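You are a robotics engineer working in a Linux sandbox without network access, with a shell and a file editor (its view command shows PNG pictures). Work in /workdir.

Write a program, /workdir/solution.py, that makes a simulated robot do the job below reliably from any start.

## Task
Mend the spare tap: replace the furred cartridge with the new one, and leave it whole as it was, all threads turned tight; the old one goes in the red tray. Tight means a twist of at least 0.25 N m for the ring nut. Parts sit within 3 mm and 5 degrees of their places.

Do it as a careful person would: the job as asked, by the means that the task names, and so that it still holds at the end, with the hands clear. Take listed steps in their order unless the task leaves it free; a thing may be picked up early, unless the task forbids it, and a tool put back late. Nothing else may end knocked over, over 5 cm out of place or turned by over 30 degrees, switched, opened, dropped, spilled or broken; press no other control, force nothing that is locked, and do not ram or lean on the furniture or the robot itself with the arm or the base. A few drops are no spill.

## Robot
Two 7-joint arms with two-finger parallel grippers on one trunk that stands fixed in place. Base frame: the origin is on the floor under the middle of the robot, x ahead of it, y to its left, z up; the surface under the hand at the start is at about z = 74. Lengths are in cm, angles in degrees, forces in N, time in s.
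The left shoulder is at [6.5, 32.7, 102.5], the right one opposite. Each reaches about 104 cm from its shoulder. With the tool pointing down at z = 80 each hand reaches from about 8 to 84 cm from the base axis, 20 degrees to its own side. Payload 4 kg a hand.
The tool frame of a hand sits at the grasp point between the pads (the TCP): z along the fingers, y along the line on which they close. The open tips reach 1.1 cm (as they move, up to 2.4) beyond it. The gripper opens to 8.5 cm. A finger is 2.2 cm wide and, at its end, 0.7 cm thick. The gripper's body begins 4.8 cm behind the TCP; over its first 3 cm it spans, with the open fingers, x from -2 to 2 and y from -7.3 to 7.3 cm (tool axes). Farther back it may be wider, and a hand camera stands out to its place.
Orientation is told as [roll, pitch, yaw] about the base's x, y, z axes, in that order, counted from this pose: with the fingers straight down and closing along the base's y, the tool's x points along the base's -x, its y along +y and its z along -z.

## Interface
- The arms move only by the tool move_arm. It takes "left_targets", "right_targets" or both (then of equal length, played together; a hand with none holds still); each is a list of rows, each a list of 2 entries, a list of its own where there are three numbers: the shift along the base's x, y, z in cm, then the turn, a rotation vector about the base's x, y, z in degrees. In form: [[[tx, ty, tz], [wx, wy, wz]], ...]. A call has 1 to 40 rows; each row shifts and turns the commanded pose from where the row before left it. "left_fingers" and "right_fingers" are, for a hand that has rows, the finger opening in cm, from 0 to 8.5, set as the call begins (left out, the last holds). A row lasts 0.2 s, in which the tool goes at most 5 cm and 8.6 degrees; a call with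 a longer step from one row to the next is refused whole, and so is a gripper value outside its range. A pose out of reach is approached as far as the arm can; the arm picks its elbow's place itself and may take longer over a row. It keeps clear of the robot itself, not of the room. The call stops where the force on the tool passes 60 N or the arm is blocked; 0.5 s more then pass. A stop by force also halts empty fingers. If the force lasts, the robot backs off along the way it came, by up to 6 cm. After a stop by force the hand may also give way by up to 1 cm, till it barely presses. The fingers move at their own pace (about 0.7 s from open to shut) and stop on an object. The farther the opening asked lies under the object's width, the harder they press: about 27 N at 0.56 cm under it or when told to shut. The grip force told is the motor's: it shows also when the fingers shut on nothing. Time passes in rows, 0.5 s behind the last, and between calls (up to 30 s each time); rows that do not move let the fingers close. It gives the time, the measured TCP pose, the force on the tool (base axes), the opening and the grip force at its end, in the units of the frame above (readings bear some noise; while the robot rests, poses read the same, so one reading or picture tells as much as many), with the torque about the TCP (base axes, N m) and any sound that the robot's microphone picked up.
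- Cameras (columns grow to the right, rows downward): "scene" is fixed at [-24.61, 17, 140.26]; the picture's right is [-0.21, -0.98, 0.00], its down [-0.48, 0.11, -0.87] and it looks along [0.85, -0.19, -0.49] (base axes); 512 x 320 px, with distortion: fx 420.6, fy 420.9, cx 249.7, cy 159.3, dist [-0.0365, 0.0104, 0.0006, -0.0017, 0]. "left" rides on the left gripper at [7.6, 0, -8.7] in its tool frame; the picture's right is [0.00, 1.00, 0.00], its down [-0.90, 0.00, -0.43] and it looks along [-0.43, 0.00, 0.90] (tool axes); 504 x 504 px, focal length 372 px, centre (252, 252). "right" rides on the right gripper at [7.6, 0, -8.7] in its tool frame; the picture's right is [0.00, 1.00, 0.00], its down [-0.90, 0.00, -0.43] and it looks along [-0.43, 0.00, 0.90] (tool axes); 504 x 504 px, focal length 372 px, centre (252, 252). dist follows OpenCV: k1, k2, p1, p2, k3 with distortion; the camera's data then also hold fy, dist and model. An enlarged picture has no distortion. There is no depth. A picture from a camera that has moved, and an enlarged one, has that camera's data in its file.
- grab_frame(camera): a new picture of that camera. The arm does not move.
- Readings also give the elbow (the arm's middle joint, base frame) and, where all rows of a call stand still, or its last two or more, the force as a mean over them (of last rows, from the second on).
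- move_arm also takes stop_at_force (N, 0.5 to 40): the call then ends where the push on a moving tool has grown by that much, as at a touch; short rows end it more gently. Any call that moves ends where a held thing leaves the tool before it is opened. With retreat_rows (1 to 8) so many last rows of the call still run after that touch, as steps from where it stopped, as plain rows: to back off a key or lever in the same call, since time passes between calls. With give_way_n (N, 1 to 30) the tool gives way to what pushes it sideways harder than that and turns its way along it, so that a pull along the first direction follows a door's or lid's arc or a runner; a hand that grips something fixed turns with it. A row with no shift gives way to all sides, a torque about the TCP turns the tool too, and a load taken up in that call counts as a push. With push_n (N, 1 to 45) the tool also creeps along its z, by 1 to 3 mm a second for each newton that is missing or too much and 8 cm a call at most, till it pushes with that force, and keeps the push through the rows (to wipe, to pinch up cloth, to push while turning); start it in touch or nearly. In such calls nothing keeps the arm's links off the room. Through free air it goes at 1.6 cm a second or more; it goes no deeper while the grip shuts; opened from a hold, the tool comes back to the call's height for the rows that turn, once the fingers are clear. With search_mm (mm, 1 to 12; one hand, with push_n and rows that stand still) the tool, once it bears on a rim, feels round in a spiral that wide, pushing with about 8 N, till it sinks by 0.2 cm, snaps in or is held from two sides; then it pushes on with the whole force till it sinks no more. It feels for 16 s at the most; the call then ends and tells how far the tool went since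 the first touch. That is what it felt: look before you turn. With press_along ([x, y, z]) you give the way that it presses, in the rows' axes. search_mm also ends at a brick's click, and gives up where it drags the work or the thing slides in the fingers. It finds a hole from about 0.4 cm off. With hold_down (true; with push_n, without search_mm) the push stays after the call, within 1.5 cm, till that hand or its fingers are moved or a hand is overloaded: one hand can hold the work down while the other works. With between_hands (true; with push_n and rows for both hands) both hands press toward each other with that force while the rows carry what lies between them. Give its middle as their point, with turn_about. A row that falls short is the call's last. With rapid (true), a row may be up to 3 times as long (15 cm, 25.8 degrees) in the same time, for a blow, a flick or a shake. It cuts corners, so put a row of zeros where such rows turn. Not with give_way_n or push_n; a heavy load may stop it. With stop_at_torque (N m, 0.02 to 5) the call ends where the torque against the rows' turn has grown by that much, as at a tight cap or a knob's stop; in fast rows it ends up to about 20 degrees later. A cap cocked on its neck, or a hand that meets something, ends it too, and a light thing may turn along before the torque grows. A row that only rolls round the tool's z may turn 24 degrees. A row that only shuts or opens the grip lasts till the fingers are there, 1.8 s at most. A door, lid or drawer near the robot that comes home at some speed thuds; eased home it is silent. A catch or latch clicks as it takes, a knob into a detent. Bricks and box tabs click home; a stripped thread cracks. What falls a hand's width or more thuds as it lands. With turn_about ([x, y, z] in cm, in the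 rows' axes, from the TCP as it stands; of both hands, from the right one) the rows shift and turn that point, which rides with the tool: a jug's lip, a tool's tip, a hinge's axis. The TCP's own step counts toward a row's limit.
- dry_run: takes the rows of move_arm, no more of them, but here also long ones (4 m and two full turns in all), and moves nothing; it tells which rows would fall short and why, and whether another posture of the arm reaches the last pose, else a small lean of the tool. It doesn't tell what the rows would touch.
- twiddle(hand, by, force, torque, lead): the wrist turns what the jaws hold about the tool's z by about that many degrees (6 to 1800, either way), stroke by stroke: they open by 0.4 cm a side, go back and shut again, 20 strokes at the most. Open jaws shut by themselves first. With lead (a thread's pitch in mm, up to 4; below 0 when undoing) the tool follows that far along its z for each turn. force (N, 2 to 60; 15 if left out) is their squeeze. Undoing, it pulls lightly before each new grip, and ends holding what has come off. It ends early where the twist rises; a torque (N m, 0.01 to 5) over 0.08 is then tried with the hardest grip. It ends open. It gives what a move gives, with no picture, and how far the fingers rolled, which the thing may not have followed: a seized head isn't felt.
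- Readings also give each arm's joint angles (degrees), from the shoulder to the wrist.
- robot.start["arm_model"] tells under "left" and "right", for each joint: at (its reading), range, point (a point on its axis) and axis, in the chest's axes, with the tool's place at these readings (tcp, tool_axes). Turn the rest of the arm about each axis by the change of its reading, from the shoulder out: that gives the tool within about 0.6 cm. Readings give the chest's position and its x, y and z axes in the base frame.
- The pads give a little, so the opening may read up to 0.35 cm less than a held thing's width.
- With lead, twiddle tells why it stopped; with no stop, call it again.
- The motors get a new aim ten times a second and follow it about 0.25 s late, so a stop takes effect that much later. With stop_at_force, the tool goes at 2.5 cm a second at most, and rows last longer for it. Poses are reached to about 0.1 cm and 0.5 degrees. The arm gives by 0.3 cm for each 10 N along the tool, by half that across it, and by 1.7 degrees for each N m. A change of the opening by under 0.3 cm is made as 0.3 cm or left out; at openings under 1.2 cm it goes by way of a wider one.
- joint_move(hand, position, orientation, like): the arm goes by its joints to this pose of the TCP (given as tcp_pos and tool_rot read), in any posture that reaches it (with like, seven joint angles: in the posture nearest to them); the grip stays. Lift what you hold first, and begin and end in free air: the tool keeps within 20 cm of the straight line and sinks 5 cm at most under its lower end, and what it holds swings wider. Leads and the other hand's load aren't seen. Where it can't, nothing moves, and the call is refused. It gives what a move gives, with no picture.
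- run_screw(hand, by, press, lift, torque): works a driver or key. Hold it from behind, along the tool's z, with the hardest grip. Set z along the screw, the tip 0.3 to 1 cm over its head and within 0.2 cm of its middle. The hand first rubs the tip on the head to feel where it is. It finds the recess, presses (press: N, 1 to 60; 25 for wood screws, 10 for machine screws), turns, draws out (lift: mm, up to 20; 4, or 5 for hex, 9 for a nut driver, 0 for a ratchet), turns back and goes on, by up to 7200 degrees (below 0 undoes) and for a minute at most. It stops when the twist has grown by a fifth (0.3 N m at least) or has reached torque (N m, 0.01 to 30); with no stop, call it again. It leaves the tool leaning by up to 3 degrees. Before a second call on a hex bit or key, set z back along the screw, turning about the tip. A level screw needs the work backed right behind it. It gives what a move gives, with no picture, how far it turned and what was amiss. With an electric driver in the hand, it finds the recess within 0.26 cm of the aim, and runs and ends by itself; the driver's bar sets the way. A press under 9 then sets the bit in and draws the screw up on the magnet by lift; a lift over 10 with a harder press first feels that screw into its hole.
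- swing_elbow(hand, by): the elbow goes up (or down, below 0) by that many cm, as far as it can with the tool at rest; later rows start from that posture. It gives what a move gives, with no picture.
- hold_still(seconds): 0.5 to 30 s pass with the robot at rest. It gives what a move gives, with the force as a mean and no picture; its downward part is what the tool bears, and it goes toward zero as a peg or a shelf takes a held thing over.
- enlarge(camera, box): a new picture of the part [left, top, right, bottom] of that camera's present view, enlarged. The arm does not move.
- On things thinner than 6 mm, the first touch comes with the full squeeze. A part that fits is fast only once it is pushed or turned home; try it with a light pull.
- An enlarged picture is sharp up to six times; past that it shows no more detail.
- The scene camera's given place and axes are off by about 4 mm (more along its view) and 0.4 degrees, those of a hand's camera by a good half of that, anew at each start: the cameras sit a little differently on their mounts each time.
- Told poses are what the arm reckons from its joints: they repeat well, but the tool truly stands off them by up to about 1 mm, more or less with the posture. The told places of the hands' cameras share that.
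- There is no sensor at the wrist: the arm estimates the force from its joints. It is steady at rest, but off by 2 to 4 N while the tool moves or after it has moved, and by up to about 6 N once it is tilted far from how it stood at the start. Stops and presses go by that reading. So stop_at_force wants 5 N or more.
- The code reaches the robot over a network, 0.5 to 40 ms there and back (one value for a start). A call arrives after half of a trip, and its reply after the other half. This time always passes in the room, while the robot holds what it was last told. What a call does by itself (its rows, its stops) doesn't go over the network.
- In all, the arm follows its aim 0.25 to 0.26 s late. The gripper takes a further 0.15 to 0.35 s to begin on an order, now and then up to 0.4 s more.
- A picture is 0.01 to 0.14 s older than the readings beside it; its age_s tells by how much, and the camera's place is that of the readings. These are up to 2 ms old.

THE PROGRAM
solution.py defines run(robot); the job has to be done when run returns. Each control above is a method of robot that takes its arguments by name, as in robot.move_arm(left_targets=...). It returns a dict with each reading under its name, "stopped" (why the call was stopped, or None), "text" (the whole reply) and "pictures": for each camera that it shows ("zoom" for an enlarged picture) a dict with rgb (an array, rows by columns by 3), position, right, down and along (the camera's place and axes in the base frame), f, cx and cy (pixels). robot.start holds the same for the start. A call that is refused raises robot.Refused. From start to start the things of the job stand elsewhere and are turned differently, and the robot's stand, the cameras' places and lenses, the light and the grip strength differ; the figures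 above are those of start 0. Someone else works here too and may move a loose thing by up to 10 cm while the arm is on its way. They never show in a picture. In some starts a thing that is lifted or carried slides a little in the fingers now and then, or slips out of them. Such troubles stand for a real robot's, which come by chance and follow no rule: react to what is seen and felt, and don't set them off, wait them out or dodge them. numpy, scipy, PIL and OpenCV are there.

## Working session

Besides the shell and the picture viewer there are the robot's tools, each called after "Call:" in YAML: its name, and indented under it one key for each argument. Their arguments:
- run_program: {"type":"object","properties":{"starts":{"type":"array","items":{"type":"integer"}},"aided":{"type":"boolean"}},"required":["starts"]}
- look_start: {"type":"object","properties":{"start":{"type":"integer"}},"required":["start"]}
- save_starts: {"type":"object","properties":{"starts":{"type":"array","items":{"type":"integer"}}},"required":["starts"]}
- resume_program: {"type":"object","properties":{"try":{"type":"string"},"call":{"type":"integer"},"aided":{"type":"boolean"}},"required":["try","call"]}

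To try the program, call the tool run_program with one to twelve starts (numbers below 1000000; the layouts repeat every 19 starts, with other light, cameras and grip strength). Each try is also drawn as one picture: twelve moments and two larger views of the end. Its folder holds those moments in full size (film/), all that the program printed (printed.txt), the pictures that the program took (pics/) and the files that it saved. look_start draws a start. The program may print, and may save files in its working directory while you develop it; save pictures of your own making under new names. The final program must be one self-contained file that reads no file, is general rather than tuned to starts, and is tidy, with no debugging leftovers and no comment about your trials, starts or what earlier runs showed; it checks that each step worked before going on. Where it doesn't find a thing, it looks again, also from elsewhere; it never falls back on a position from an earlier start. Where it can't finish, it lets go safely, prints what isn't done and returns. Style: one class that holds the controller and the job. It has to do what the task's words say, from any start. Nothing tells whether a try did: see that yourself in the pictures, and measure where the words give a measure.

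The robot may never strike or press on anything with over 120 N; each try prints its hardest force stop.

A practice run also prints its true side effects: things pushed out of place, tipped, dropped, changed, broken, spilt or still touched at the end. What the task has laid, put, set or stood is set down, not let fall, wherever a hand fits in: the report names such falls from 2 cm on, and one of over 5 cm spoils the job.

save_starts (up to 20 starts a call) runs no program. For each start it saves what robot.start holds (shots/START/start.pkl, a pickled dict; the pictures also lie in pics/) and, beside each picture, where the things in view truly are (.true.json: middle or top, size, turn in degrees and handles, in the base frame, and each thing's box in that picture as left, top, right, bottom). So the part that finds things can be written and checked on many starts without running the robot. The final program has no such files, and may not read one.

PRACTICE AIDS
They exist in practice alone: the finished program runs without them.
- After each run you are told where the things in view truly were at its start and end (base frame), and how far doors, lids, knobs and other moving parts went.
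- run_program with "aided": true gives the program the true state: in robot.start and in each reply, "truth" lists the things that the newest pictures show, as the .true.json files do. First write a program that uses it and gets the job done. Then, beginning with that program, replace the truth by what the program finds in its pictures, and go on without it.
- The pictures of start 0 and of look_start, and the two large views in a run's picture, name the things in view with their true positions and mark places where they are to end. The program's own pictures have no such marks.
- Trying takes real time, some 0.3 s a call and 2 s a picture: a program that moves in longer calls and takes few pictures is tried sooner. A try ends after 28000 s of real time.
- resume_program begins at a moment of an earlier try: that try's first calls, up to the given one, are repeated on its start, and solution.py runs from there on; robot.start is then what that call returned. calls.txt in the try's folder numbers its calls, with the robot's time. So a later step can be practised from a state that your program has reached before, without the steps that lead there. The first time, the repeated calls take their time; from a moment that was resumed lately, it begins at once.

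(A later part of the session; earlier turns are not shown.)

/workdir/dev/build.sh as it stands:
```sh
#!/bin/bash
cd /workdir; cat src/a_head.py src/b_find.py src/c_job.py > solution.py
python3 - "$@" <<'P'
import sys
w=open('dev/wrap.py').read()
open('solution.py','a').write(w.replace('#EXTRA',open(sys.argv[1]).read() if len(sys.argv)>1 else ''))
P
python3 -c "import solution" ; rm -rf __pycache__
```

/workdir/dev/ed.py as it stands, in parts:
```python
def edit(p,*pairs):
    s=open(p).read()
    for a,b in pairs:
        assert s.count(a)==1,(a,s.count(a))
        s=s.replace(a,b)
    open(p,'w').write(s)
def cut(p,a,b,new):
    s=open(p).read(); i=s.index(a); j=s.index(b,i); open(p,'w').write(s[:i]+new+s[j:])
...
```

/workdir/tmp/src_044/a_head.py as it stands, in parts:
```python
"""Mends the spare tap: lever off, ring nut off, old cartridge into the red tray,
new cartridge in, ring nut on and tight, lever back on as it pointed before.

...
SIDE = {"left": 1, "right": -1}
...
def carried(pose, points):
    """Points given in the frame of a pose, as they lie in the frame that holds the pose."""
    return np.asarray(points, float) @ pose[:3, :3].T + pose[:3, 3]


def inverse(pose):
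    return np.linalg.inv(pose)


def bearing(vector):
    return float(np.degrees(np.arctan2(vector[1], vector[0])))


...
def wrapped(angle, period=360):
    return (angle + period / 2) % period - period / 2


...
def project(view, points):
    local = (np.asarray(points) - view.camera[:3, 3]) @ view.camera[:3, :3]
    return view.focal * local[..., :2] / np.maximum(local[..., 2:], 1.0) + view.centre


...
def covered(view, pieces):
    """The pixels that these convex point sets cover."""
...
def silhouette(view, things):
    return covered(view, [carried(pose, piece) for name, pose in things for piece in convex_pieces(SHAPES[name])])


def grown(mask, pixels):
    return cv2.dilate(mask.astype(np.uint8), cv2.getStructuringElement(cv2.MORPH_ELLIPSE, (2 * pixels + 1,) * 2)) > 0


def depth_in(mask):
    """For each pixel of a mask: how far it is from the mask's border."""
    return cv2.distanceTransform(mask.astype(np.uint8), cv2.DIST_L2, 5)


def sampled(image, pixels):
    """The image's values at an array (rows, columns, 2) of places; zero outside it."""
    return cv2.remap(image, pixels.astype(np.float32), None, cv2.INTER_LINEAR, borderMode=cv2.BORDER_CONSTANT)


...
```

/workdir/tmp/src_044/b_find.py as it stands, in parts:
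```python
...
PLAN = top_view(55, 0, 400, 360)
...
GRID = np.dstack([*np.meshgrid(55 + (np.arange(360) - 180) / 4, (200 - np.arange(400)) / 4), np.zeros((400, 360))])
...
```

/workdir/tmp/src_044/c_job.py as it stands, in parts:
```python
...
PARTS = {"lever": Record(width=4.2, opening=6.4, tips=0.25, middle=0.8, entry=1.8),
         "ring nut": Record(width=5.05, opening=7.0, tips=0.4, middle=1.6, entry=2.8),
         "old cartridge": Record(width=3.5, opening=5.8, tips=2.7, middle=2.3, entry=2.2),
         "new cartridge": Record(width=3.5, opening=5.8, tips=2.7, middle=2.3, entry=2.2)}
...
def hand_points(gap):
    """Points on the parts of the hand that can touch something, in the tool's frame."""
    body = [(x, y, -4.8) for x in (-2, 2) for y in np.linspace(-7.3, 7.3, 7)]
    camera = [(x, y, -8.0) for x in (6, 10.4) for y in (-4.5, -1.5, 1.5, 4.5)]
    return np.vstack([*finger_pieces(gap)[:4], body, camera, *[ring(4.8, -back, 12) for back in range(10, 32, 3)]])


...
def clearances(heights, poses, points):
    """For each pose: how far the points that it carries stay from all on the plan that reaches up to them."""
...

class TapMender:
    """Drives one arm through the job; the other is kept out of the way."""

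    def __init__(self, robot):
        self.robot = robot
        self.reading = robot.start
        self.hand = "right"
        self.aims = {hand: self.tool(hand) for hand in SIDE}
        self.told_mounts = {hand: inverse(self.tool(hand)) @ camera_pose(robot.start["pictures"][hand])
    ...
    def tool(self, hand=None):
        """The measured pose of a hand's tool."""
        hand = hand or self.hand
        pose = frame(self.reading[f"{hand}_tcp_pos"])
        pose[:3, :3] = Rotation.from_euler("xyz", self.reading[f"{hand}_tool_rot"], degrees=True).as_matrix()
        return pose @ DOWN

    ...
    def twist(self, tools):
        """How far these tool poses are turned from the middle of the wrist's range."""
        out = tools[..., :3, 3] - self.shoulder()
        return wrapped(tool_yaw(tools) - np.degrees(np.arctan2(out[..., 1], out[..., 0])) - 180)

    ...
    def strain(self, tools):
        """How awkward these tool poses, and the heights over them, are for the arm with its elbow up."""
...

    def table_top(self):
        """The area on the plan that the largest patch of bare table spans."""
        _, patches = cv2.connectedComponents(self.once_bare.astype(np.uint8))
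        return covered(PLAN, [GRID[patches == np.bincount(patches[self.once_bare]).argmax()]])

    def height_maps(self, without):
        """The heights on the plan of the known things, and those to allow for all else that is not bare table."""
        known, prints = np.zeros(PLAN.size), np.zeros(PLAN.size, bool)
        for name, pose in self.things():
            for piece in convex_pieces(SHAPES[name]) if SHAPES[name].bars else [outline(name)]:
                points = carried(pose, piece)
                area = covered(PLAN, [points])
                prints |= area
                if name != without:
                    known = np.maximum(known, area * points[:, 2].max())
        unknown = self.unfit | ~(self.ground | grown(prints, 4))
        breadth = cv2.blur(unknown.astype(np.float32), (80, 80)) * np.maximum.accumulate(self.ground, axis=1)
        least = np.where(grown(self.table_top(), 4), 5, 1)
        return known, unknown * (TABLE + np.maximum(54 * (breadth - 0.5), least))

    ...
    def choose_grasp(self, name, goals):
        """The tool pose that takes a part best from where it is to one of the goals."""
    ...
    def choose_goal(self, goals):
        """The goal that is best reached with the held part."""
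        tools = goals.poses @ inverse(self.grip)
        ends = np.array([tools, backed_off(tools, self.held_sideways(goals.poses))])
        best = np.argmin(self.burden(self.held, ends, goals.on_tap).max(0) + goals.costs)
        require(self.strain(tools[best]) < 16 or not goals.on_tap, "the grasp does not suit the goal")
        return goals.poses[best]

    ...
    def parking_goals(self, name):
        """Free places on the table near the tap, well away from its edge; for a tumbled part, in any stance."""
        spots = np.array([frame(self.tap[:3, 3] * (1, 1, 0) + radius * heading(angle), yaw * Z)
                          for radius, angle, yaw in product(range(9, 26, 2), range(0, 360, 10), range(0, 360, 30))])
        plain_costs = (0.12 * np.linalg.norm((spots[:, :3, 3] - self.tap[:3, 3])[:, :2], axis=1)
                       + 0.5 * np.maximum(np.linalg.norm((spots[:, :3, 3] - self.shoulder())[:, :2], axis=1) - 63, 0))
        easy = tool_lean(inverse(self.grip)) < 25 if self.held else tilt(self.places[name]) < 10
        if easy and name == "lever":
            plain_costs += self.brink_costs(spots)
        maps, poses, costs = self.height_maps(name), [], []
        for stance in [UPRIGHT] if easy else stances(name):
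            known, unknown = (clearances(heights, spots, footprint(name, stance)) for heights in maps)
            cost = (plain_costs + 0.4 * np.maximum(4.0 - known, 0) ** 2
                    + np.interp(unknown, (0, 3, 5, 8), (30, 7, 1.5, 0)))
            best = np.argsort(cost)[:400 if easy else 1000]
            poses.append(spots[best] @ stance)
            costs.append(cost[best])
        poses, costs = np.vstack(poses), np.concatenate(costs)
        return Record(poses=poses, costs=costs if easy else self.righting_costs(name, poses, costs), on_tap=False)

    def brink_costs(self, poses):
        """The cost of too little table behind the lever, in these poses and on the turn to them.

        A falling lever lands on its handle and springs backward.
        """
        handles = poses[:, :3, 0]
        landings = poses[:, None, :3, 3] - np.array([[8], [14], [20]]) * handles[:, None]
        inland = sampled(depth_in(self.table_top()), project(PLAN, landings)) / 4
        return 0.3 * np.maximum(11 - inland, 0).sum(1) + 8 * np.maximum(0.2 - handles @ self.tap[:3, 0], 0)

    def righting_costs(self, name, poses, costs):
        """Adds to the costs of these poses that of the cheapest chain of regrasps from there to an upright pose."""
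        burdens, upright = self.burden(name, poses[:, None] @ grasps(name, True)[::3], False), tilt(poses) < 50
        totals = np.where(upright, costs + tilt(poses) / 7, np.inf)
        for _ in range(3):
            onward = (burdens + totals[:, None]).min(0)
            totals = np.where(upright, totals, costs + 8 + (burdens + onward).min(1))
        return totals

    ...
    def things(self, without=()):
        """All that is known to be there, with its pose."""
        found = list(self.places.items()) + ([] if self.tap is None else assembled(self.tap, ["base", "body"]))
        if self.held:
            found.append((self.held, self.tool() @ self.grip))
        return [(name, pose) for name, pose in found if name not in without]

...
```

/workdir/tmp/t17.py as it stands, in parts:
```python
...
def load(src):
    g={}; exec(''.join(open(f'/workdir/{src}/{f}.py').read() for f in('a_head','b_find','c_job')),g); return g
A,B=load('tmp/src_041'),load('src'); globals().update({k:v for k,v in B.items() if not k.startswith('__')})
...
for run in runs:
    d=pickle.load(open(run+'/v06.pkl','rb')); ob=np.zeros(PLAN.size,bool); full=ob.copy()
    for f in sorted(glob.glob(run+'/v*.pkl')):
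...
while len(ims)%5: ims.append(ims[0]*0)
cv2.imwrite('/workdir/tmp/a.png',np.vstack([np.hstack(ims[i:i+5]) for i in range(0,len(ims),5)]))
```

View /workdir/tmp/b.png

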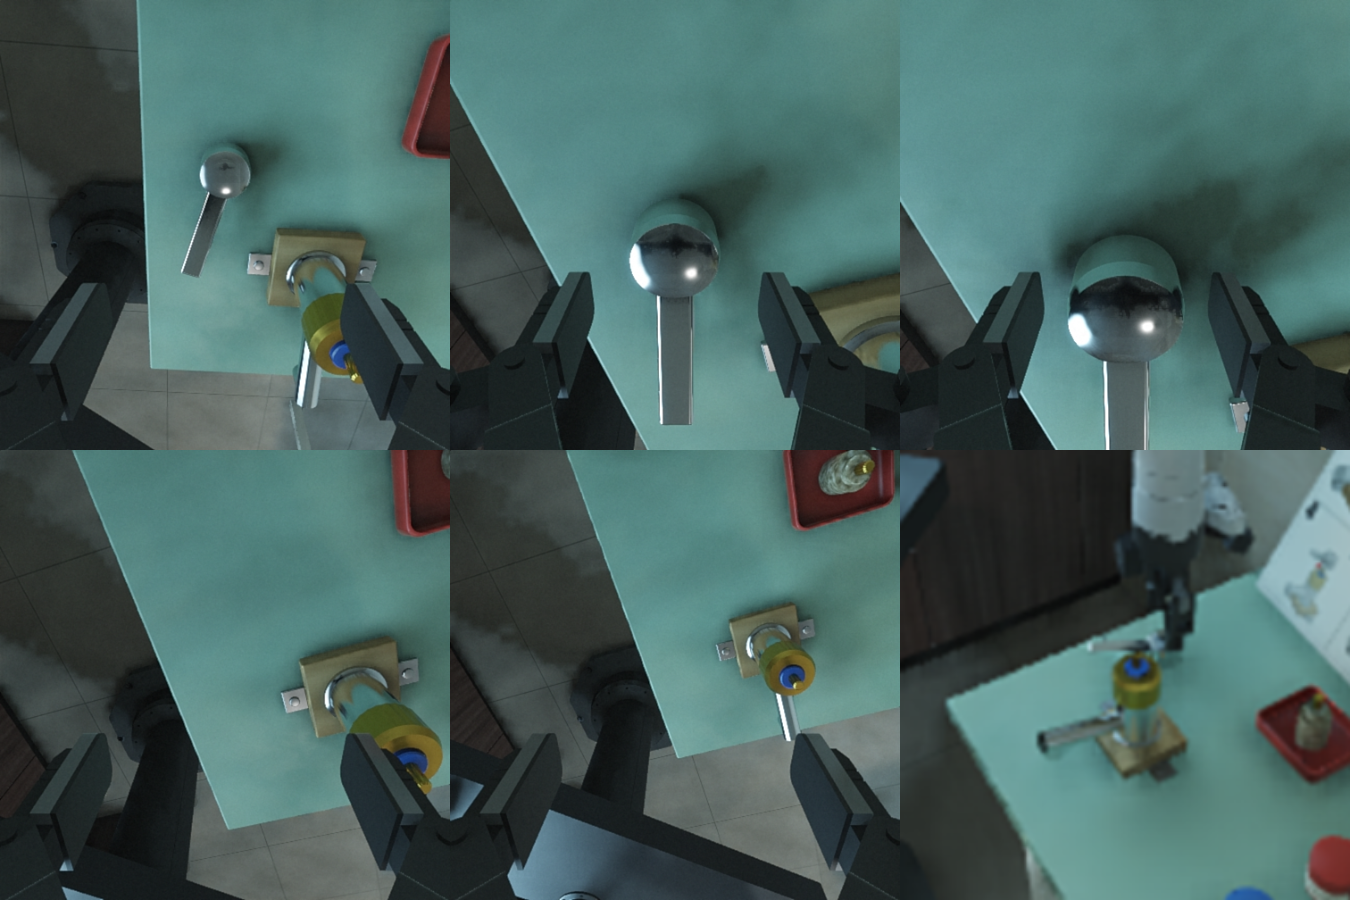

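```bash
cd /workdir && cat dev/ed.py; cat > tmp/t18.py <<'E'
"""lever and nut parking: before / after, with the distance from the true table edge"""
import sys,pickle,glob,time,os
def load(src):
    g={}; exec(''.join(open(f'/workdir/{src}/{f}.py').read() for f in('a_head','b_find','c_job')),g); return g
A,B=load('tmp/src_044'),load('src'); globals().update({k:v for k,v in B.items() if not k.startswith('__')})
runs=sorted(glob.glob('/workdir/runs/04[14]_start*'))[:19]; ims=[]; stats={0:[],1:[]}
def edge(tap,p):
    l=carried(inverse(tap),p); return l
for run in runs:
    d=pickle.load(open(run+'/v06.pkl','rb')); ob=np.zeros(PLAN.size,bool); full=ob.copy()
    for f in sorted(glob.glob(run+'/v*.pkl')):
        g=np.unpackbits(pickle.load(open(f,'rb'))['ground']).reshape(PLAN.size)>0; full|=g
        if f<=run+'/v06.pkl': ob|=g
    im=np.zeros((*PLAN.size,3),np.uint8); im[full]=(50,80,50); im[ob]=(90,150,90); out=os.path.basename(run)[4:]+' '+d['hand'][0]
    for i,(G,col) in enumerate(((A,(80,80,255)),(B,(255,255,255)))):
        if i==0 and 'new' in sys.argv: continue
        s=G['TapMender'].__new__(G['TapMender']); s.hand=d['hand']; s.tap=d['tap']; s.places=dict(d['places']); s.held=None; s.grip=None; s.setbacks=[]
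        s.ground=np.unpackbits(d['ground']).reshape(PLAN.size)>0; s.once_bare=ob; s.unfit=np.zeros(PLAN.size,bool); s.reading=d['r']; s.aims={h:s.tool(h) for h in SIDE}
        if i==1:
            for n,p in s.things():
                if n in('tray','new cartridge','base','body'): im[silhouette(PLAN,[(n,p)])]=(200,120,40)
            cs,_=cv2.findContours(s.table_top().astype(np.uint8),cv2.RETR_EXTERNAL,cv2.CHAIN_APPROX_SIMPLE); cv2.drawContours(im,cs,-1,(0,200,255),1)
        row=[]
        for name in ('lever','ring nut'):
            g=s.choose_grasp(name,s.parking_goals(name)); s.held=name; s.grip=inverse(g)@s.places.pop(name); s.aims[s.hand]=g
            goal=s.choose_goal(s.parking_goals(name)); T=goal@inverse(s.grip)
            im[silhouette(PLAN,[(name,goal)])]=col
            s.held=None; k,u=(clearances(m,T[None],hand_points(PARTS[name].opening))[0] for m in s.height_maps(name))
            l=carried(inverse(s.tap),goal[:3,3]); s.places[name]=goal
            inl=min(15-l[0],15+l[1]) if False else None
            out+=' | %s (%3.0f,%3.0f) dy %4.0f tw %4.0f st %.1f k %.1f u %.1f'%(name[0],l[0],l[1],wrapped(bearing(goal[:,0])-bearing(s.tap[:,0])),s.twist(T),s.strain(T),k,u)
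        out+=' ||'
    print(out)
    c=project(PLAN,d['tap'][:3,3]).astype(int); ims.append(cv2.getRectSubPix(im,(280,280),(float(c[0]+20),float(c[1]))))
while len(ims)%5: ims.append(ims[0]*0)
cv2.imwrite('/workdir/tmp/a.png',np.vstack([np.hstack(ims[i:i+5]) for i in range(0,len(ims),5)]))
E
python3 - <<'E'
exec(open('/workdir/dev/ed.py').read())
edit(J,('''        if easy and name == "lever":
            plain_costs += self.brink_costs(spots)
''','''        if easy:
            plain_costs += self.brink_costs(name, spots)
'''))
cut(J,'    def brink_costs(','    def righting_costs(','''    def brink_costs(self, name, poses):
        """The cost of having too little table round these poses to catch the part, should it fall.

        The lever needs most room behind it, as it lands on its handle and tends to spring backward.
        """
        handles = poses[:, :3, 0] * (name == "lever")
        landings = poses[:, None, :3, 3] - np.array([[0], [8]]) * handles[:, None]
        inland = sampled(depth_in(self.table_top()), project(PLAN, landings)) / 4
        turning = 8 * np.maximum(0.2 - handles @ self.tap[:3, 0], 0) * (name == "lever")
        return 0.04 * (np.maximum(18 - inland, 0) ** 2).sum(1) + turning

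''')
E
time python3 tmp/t18.py
```

```text
def edit(p,*pairs):
    s=open(p).read()
    for a,b in pairs:
        assert s.count(a)==1,(a,s.count(a))
        s=s.replace(a,b)
    open(p,'w').write(s)
def cut(p,a,b,new):
    s=open(p).read(); i=s.index(a); j=s.index(b,i); open(p,'w').write(s[:i]+new+s[j:])
J='src/c_job.py'; F='src/b_find.py'; H='src/a_head.py'
start76 l | l ( -5, 12) dy   45 tw  -58 st 0.0 k 2.7 u 2.0 | r (-11, -7) dy  -75 tw   -9 st 0.0 k 3.2 u 4.3 || | l ( -5, 12) dy   15 tw   92 st 0.0 k 2.9 u 2.4 | r ( -9,  1) dy  -15 tw   56 st 0.0 k 2.6 u 5.6 ||
start77 l | l (-13, -1) dy   45 tw  111 st 0.7 k 3.0 u 2.9 | r (-17, -8) dy   15 tw   74 st 0.0 k 2.8 u 2.5 || | l (-14, -6) dy   45 tw  108 st 0.5 k 7.5 u 4.5 | r ( -6, -9) dy   15 tw   84 st 0.0 k 2.0 u 1.9 ||
start78 l | l (  8, 11) dy   74 tw  -16 st 0.0 k 6.5 u 2.6 | r (-12, -5) dy -106 tw  -37 st 0.0 k 3.7 u 5.2 || | l (-16, -4) dy  -16 tw   49 st 0.0 k 2.5 u 1.9 | r ( -5, 12) dy  -16 tw   63 st 0.0 k 3.8 u 4.6 ||
start79 l | l (-14, -4) dy   15 tw   81 st 0.0 k 4.7 u 3.2 | r (  7, 11) dy  -45 tw   44 st 0.0 k 3.1 u 2.2 || | l (-13, -1) dy  -75 tw   -7 st 0.0 k 2.8 u 6.9 | r (-17, -8) dy   15 tw   76 st 0.0 k 3.0 u 2.8 ||
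start80 l | l (-13, -2) dy  -60 tw -120 st 1.5 k 2.4 u 6.2 | r (  8, -7) dy  120 tw  -94 st 0.2 k 2.3 u 2.0 || | l (-13, -2) dy  -60 tw -120 st 1.5 k 2.4 u 6.2 | r (  3, 15) dy -150 tw  -25 st 0.0 k 3.0 u 2.6 ||
start81 l | l (-13, -1) dy  -75 tw   -4 st 0.0 k 3.0 u 6.2 | r (  7, 11) dy  -45 tw   49 st 0.0 k 3.1 u 2.2 || | l (-13, -1) dy  -75 tw   -4 st 0.0 k 3.0 u 6.2 | r ( -7, 11) dy  -15 tw   65 st 0.0 k 2.1 u 5.2 ||
start82 r | l ( -9, -9) dy  -15 tw  -11 st 0.0 k 2.4 u 2.1 | r (  6, 14) dy   15 tw   47 st 0.0 k 4.9 u 3.4 || | l ( -9, -6) dy  -15 tw   -8 st 0.0 k 2.0 u 5.1 | r (  4, 14) dy   15 tw   46 st 0.0 k 3.8 u 2.1 ||
start83 r | l ( -9,  9) dy   44 tw   63 st 0.0 k 3.5 u 4.5 | r (-11,  1) dy  -46 tw  -36 st 0.0 k 2.4 u 6.1 || | l ( -9,  9) dy   44 tw   63 st 0.0 k 3.5 u 4.5 | r (-11,  1) dy  -46 tw  -36 st 0.0 k 2.4 u 6.1 ||
start84 l | l (-13, -1) dy  -75 tw   -4 st 0.0 k 2.8 u 7.6 | r (  6, 14) dy  -45 tw   48 st 0.0 k 4.0 u 3.6 || | l (-13, -1) dy  -75 tw   -4 st 0.0 k 2.8 u 7.6 | r ( -5, 12) dy  -15 tw   67 st 0.0 k 3.8 u 4.3 ||
start85 r | l (  7, 11) dy  -60 tw    6 st 0.0 k 2.8 u 2.3 | r ( -8, 10) dy   -0 tw   53 st 0.0 k 2.5 u 3.2 || | l (-10,  8) dy   90 tw  -39 st 0.0 k 3.9 u 4.0 | r (  7, 11) dy  -60 tw    6 st 0.0 k 2.6 u 1.9 ||
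start86 l | l (-11, -6) dy  -31 tw  -82 st 0.0 k 3.5 u 5.0 | r ( -5, 14) dy  179 tw  -60 st 0.0 k 5.2 u 2.3 || | l (-15, -2) dy  -31 tw  -89 st 0.0 k 2.6 u 5.8 | r ( -5, 14) dy  179 tw  -60 st 0.0 k 5.2 u 2.3 ||
start87 r | l ( -9, -6) dy  -15 tw  -13 st 0.0 k 2.6 u 4.9 | r (  6, 14) dy  -45 tw  -15 st 0.0 k 4.2 u 3.5 || | l (  1, 15) dy   15 tw   43 st 0.0 k 2.5 u 2.9 | r (-15, -1) dy   45 tw   52 st 0.0 k 5.5 u 4.3 ||
start88 l | l (-12, -9) dy  -15 tw   48 st 0.0 k 5.1 u 2.4 | r ( -9, -1) dy   15 tw   85 st 0.0 k 2.4 u 5.0 || | l (-13, -3) dy  -45 tw   21 st 0.0 k 3.3 u 2.1 | r (-11,  3) dy -135 tw  -65 st 0.0 k 1.8 u 4.6 ||
start89 r | l (-13, -1) dy  -75 tw  -68 st 0.0 k 2.8 u 7.2 | r (  6, 14) dy  -15 tw   15 st 0.0 k 5.1 u 3.8 || | l (-13, -1) dy  -45 tw  -38 st 0.0 k 2.8 u 5.3 | r (  1, 15) dy   15 tw   43 st 0.0 k 2.9 u 2.0 ||
start90 l | l ( -4, 12) dy   30 tw  -28 st 0.0 k 1.9 u 2.0 | r (  6, 11) dy  150 tw  -80 st 0.0 k 3.2 u 2.0 || | l ( -4, 12) dy    0 tw  -58 st 0.0 k 3.0 u 2.7 | r (  7, -8) dy  120 tw  -95 st 0.0 k 2.3 u 3.0 ||
start91 r | l (-13, -1) dy  -75 tw  -68 st 0.0 k 2.7 u 6.5 | r ( -6, 14) dy   15 tw   38 st 0.0 k 4.0 u 2.8 || | l (-13, -1) dy  -45 tw  -38 st 0.0 k 2.7 u 4.5 | r ( -6, 14) dy   15 tw   38 st 0.0 k 4.0 u 2.8 ||
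start92 r | l ( -9, -6) dy  -15 tw  -18 st 0.0 k 2.6 u 4.9 | r (  7, 11) dy  -45 tw  -27 st 0.0 k 3.2 u 2.2 || | l (-15, -1) dy  -15 tw  -13 st 0.0 k 2.5 u 5.3 | r ( -1, 15) dy   45 tw   65 st 0.0 k 2.3 u 3.1 ||
start93 r | l (  6, 14) dy  -75 tw  -51 st 0.0 k 2.8 u 2.7 | r ( -8, -8) dy   75 tw   75 st 0.0 k 3.7 u 2.3 || | l (  5, 12) dy  -45 tw  -23 st 0.0 k 2.9 u 2.0 | r ( -8, -8) dy   75 tw   75 st 0.0 k 3.7 u 2.3 ||
start94 r | l ( -9, -6) dy  -16 tw  -18 st 0.0 k 2.4 u 4.9 | r (-13,  1) dy   74 tw   79 st 0.0 k 3.1 u 3.0 || | l (-11, -1) dy  -46 tw  -43 st 0.0 k 2.5 u 3.0 | r (  4, 14) dy  -16 tw    6 st 0.0 k 1.9 u 1.9 ||
real	1m36.606s
user	1m30.732s
sys	0m6.055s
```

View /workdir/tmp/a.png

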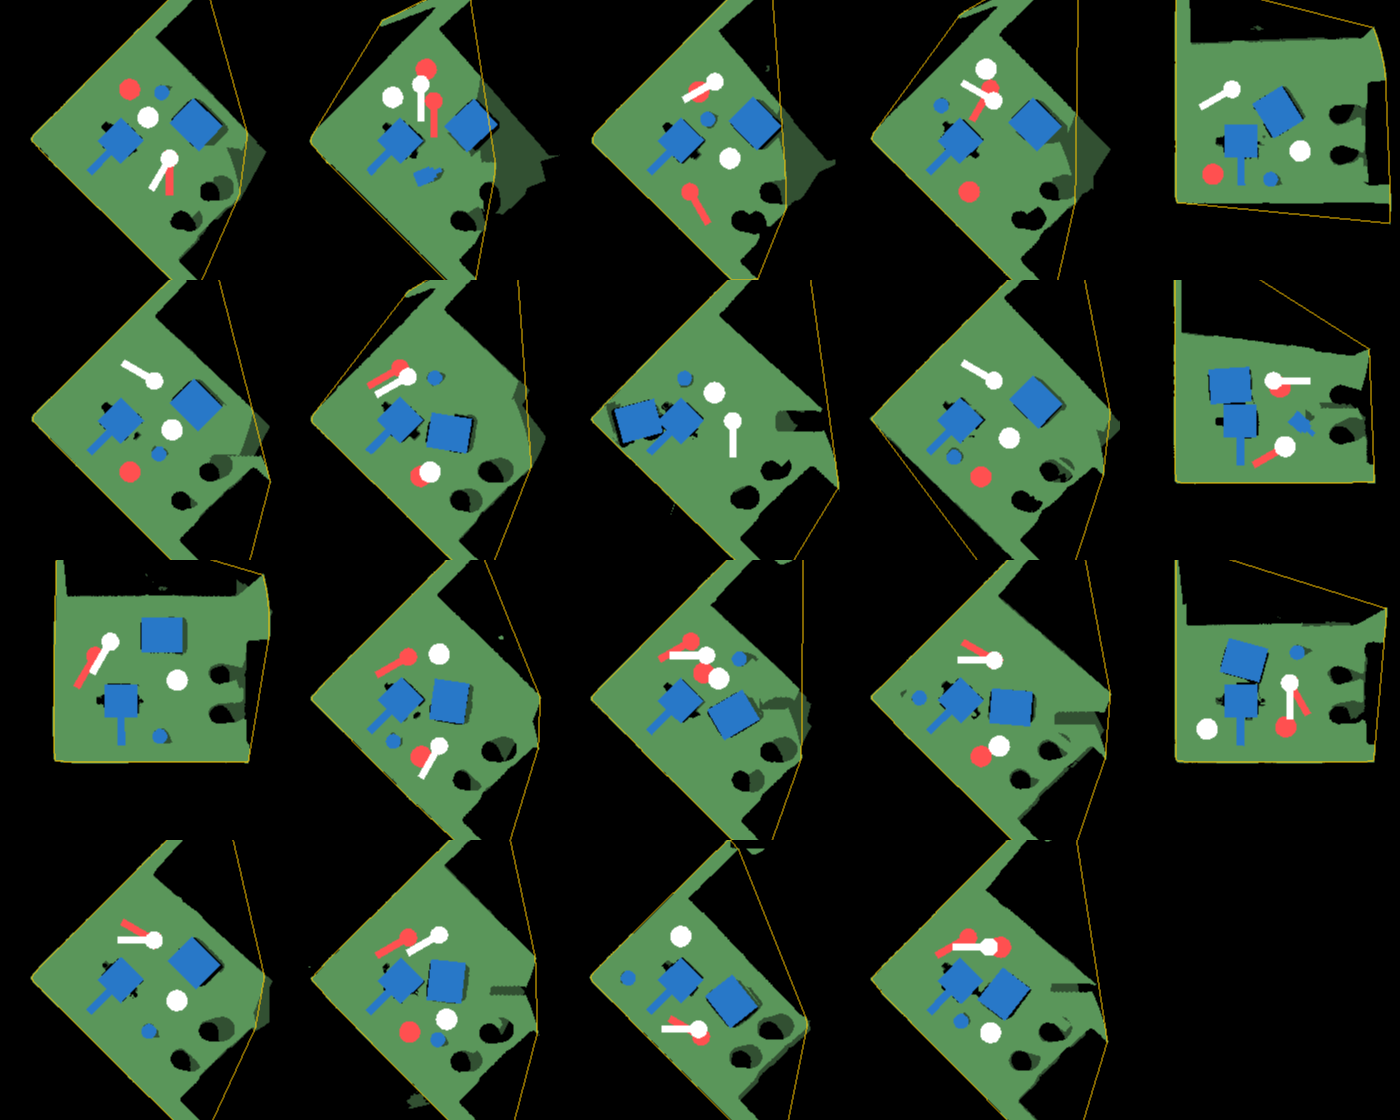

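```bash
cd /workdir && python3 - <<'E'
exec(open('/workdir/dev/ed.py').read())
cut(J,'    def table_top(','    def height_maps(','''    def table_top(self):
        """The area on the plan that the largest patch of bare table spans, leaving out thin streaks."""
        broad = depth_in(self.once_bare) > 5
        _, patches = cv2.connectedComponents(broad.astype(np.uint8))
        return grown(covered(PLAN, [GRID[patches == np.bincount(patches[broad]).argmax()]]), 5)

''')
E
sed -i "s/out+=' | %s (%3.0f,%3.0f) dy/out+=' | %s in %2.0f (%3.0f,%3.0f) dy/; s/%(name\[0\],l\[0\],l\[1\],/%(name[0],min(15-l[0],15+l[1]),l[0],l[1],/" tmp/t18.py; time python3 tmp/t18.py new
```

```text
start76 l | l in 20 ( -5, 12) dy   15 tw   92 st 0.0 k 2.9 u 2.4 | r in 16 ( -9,  1) dy  -15 tw   56 st 0.0 k 2.6 u 5.6 ||
start77 l | l in 11 (-15, -4) dy   45 tw  108 st 0.6 k 5.6 u 4.0 | r in  9 ( -9, -6) dy  -15 tw   52 st 0.0 k 1.8 u 4.7 ||
start78 l | l in 11 (-15, -4) dy   14 tw   81 st 0.0 k 3.3 u 2.9 | r in 20 ( -5, 12) dy  -16 tw   63 st 0.0 k 3.8 u 4.6 ||
start79 l | l in 14 (-13, -1) dy  -75 tw   -7 st 0.0 k 2.8 u 6.9 | r in 21 ( -6, 12) dy  -15 tw   63 st 0.0 k 3.7 u 4.5 ||
start80 l | l in 13 (-13, -2) dy  -60 tw -120 st 1.5 k 2.4 u 6.2 | r in 12 (  3, 15) dy -150 tw  -25 st 0.0 k 3.0 u 2.6 ||
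start81 l | l in 14 (-13, -1) dy  -75 tw   -4 st 0.0 k 3.0 u 6.2 | r in 22 ( -7, 11) dy  -15 tw   65 st 0.0 k 2.1 u 5.2 ||
start82 r | l in  9 ( -9, -6) dy  -15 tw   -8 st 0.0 k 2.0 u 5.1 | r in 11 (  4, 14) dy   15 tw   46 st 0.0 k 3.8 u 2.1 ||
start83 r | l in 24 ( -9,  9) dy   44 tw   63 st 0.0 k 3.5 u 4.5 | r in 16 (-11,  1) dy  -46 tw  -36 st 0.0 k 2.4 u 6.1 ||
start84 l | l in 14 (-13, -1) dy  -75 tw   -4 st 0.0 k 2.8 u 7.6 | r in 20 ( -5, 12) dy  -15 tw   67 st 0.0 k 3.8 u 4.3 ||
start85 r | l in  8 (  7, 11) dy  -60 tw    6 st 0.0 k 2.8 u 2.3 | r in 22 ( -7,  8) dy  -60 tw   -7 st 0.0 k 2.8 u 3.8 ||
start86 l | l in 20 ( -5, 14) dy   -1 tw  -60 st 0.0 k 4.9 u 2.6 | r in 15 (-11,  0) dy  -31 tw   93 st 0.0 k 2.4 u 6.4 ||
start87 r | l in 14 (  1, 15) dy   15 tw   43 st 0.0 k 2.5 u 2.9 | r in 14 (-15, -1) dy   45 tw   52 st 0.0 k 5.5 u 4.3 ||
start88 l | l in 12 (-13, -3) dy  -45 tw   21 st 0.0 k 3.3 u 2.1 | r in 18 (-11,  3) dy -135 tw  -65 st 0.0 k 1.8 u 4.6 ||
start89 r | l in 14 (-13, -1) dy  -45 tw  -38 st 0.0 k 2.8 u 5.3 | r in 14 (  1, 15) dy   15 tw   43 st 0.0 k 2.9 u 2.0 ||
start90 l | l in 18 ( -3, 15) dy  -30 tw  -88 st 0.0 k 4.1 u 3.8 | r in 23 ( -8, 10) dy  -90 tw   30 st 0.0 k 1.2 u 2.0 ||
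start91 r | l in 14 (-13, -1) dy  -75 tw  -68 st 0.0 k 2.7 u 6.5 | r in 21 ( -6, 14) dy   15 tw   38 st 0.0 k 4.0 u 2.8 ||
start92 r | l in 12 (-13, -3) dy  -45 tw  -45 st 0.0 k 1.9 u 7.7 | r in 16 ( -1, 15) dy   45 tw   65 st 0.0 k 2.3 u 3.1 ||
start93 r | l in 10 (  5, 12) dy  -45 tw  -23 st 0.0 k 2.9 u 2.0 | r in  7 ( -8, -8) dy   75 tw   75 st 0.0 k 3.7 u 2.3 ||
start94 r | l in 14 (-11, -1) dy  -46 tw  -43 st 0.0 k 2.5 u 3.0 | r in 11 (  4, 14) dy  -16 tw    6 st 0.0 k 1.9 u 1.9 ||
real	0m50.526s
user	0m47.563s
sys	0m3.230s
```

View /workdir/tmp/a.png

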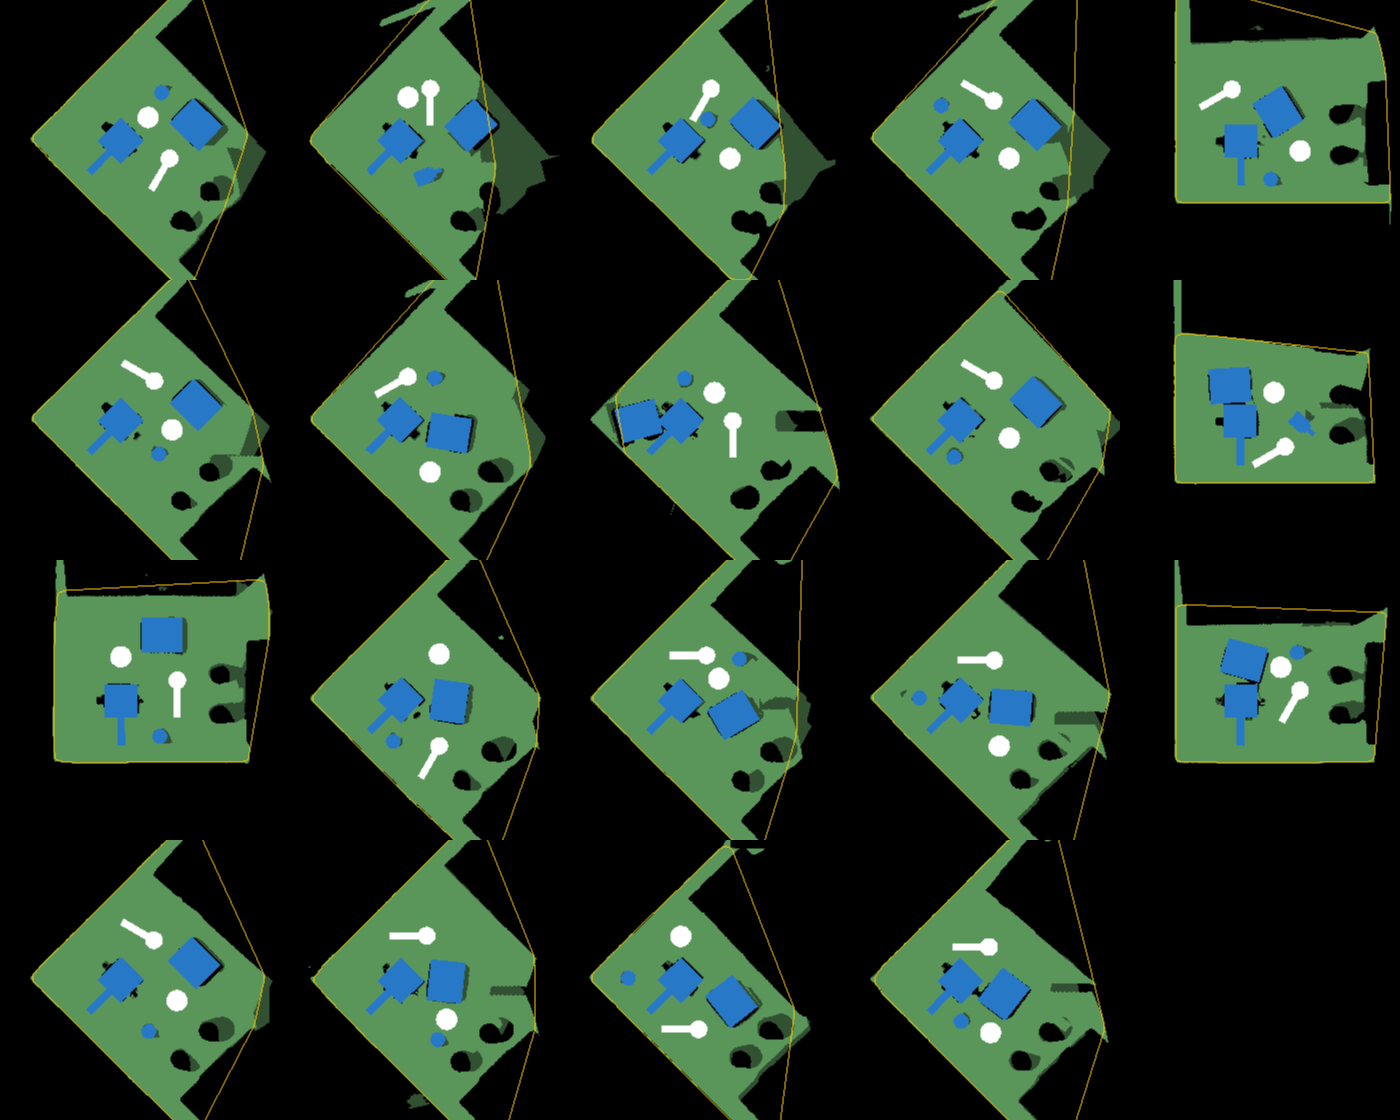

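```bash
cd /workdir && python3 - <<'E'
exec(open('/workdir/dev/ed.py').read())
edit(J,('broad = depth_in(self.once_bare) > 5','broad = depth_in(self.once_bare) > 4'),('.argmax()]]), 5)','.argmax()]]), 4)'),
('''            cost = (plain_costs + 0.4 * np.maximum(4.0 - known, 0) ** 2
''','''            cost = (plain_costs + np.interp(known, (-2, 0, 1.5, 2.5, 4), (40, 20, 7, 1.5, 0))
'''))
E
time python3 tmp/t18.py new
```

```text
start76 l | l in 20 ( -5, 12) dy   15 tw   92 st 0.0 k 2.9 u 2.4 | r in 14 ( -9, -1) dy  -15 tw   55 st 0.0 k 2.4 u 5.6 ||
start77 l | l in 11 (-15, -4) dy   45 tw  108 st 0.6 k 5.6 u 4.0 | r in  7 ( -8, -8) dy   15 tw   83 st 0.0 k 2.2 u 3.1 ||
start78 l | l in 11 (-16, -4) dy  -16 tw   49 st 0.0 k 2.5 u 1.9 | r in 20 ( -5, 12) dy  -16 tw   63 st 0.0 k 3.8 u 4.6 ||
start79 l | l in 14 (-13, -1) dy  -75 tw   -7 st 0.0 k 2.8 u 6.9 | r in 21 ( -6, 12) dy  -15 tw   63 st 0.0 k 3.7 u 4.5 ||
start80 l | l in 13 (-13, -2) dy  -60 tw -120 st 1.5 k 2.4 u 6.2 | r in 12 (  3, 15) dy -150 tw  -25 st 0.0 k 3.0 u 2.6 ||
start81 l | l in 14 (-13, -1) dy  -75 tw   -4 st 0.0 k 3.0 u 6.2 | r in 22 ( -7, 11) dy  -15 tw   65 st 0.0 k 2.1 u 5.2 ||
start82 r | l in  9 ( -9, -6) dy  -15 tw   -8 st 0.0 k 2.0 u 5.1 | r in 11 (  4, 14) dy   15 tw   46 st 0.0 k 3.8 u 2.1 ||
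start83 r | l in 24 ( -9,  9) dy   44 tw   63 st 0.0 k 3.5 u 4.5 | r in 16 (-11,  1) dy  -46 tw  -36 st 0.0 k 2.4 u 6.1 ||
start84 l | l in 14 (-13, -1) dy  -75 tw   -4 st 0.0 k 2.8 u 7.6 | r in 20 ( -5, 12) dy  -15 tw   67 st 0.0 k 3.8 u 4.3 ||
start85 r | l in  8 (  7, 11) dy  -60 tw    6 st 0.0 k 2.8 u 2.3 | r in 23 ( -8, 10) dy   -0 tw   53 st 0.0 k 2.5 u 3.2 ||
start86 l | l in 20 ( -5, 14) dy   -1 tw  -60 st 0.0 k 4.9 u 2.6 | r in 13 (-11, -2) dy  -31 tw   94 st 0.0 k 3.8 u 6.6 ||
start87 r | l in 14 (  1, 15) dy   15 tw   43 st 0.0 k 2.5 u 2.9 | r in 14 (-15, -1) dy   45 tw   52 st 0.0 k 5.5 u 4.3 ||
start88 l | l in 12 (-13, -3) dy  -45 tw   21 st 0.0 k 3.3 u 2.1 | r in 17 ( -9,  2) dy   15 tw   87 st 0.0 k 1.0 u 5.2 ||
start89 r | l in 14 (-13, -1) dy  -45 tw  -38 st 0.0 k 2.8 u 5.3 | r in 14 (  1, 15) dy   15 tw   43 st 0.0 k 2.9 u 2.0 ||
start90 l | l in 18 ( -3, 15) dy  -30 tw  -88 st 0.0 k 4.1 u 3.8 | r in  7 (  7, -8) dy  120 tw  -95 st 0.0 k 2.3 u 3.0 ||
start91 r | l in 14 (-13, -1) dy  -45 tw  -38 st 0.0 k 2.7 u 4.5 | r in 20 ( -5, 12) dy   15 tw   37 st 0.0 k 3.1 u 2.3 ||
start92 r | l in 12 (-13, -3) dy  -45 tw  -45 st 0.0 k 1.9 u 7.7 | r in 17 (-19,  2) dy  -15 tw  -11 st 0.7 k 3.2 u 2.6 ||
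start93 r | l in 10 (  5, 12) dy  -45 tw  -23 st 0.0 k 2.9 u 2.0 | r in  7 ( -8, -8) dy   75 tw   75 st 0.0 k 3.7 u 2.3 ||
start94 r | l in 14 (-13, -1) dy  -76 tw  -73 st 0.0 k 3.0 u 3.0 | r in 11 (  4, 14) dy  -16 tw    6 st 0.0 k 1.9 u 1.9 ||
real	0m48.850s
user	0m46.108s
sys	0m3.027s
```

View /workdir/tmp/a.png

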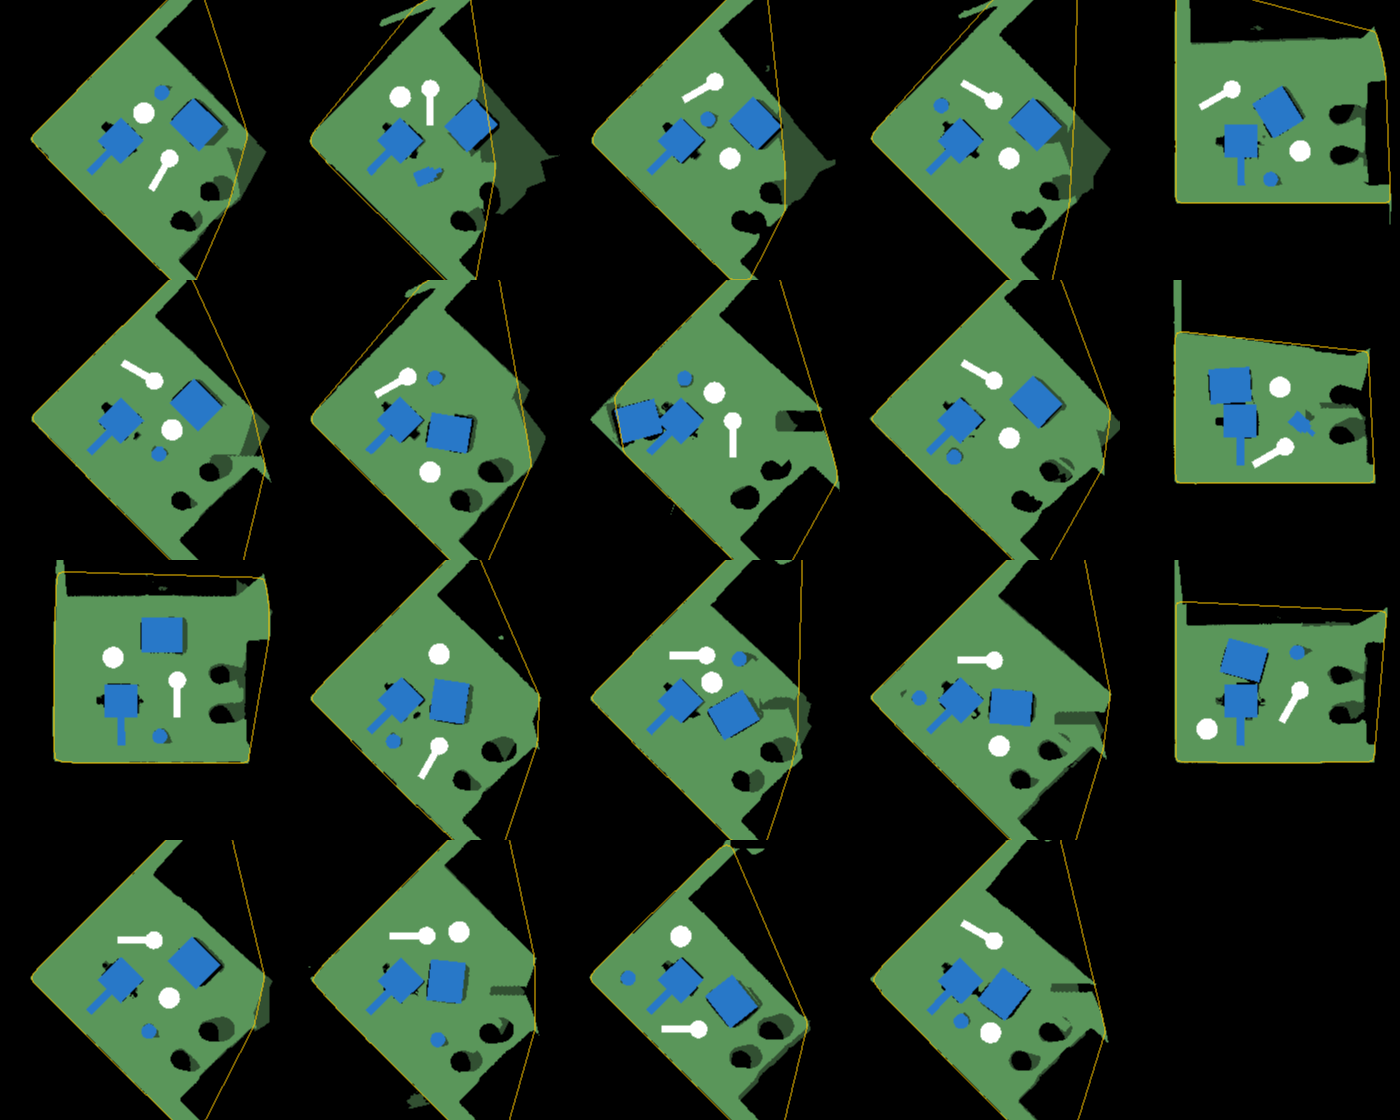

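```bash
cd /workdir && awk 'length($0)>120' src/*.py; bash dev/build.sh && rm -rf tmp/src_047 && cp -r src tmp/src_047
```

```text
(no output)
```

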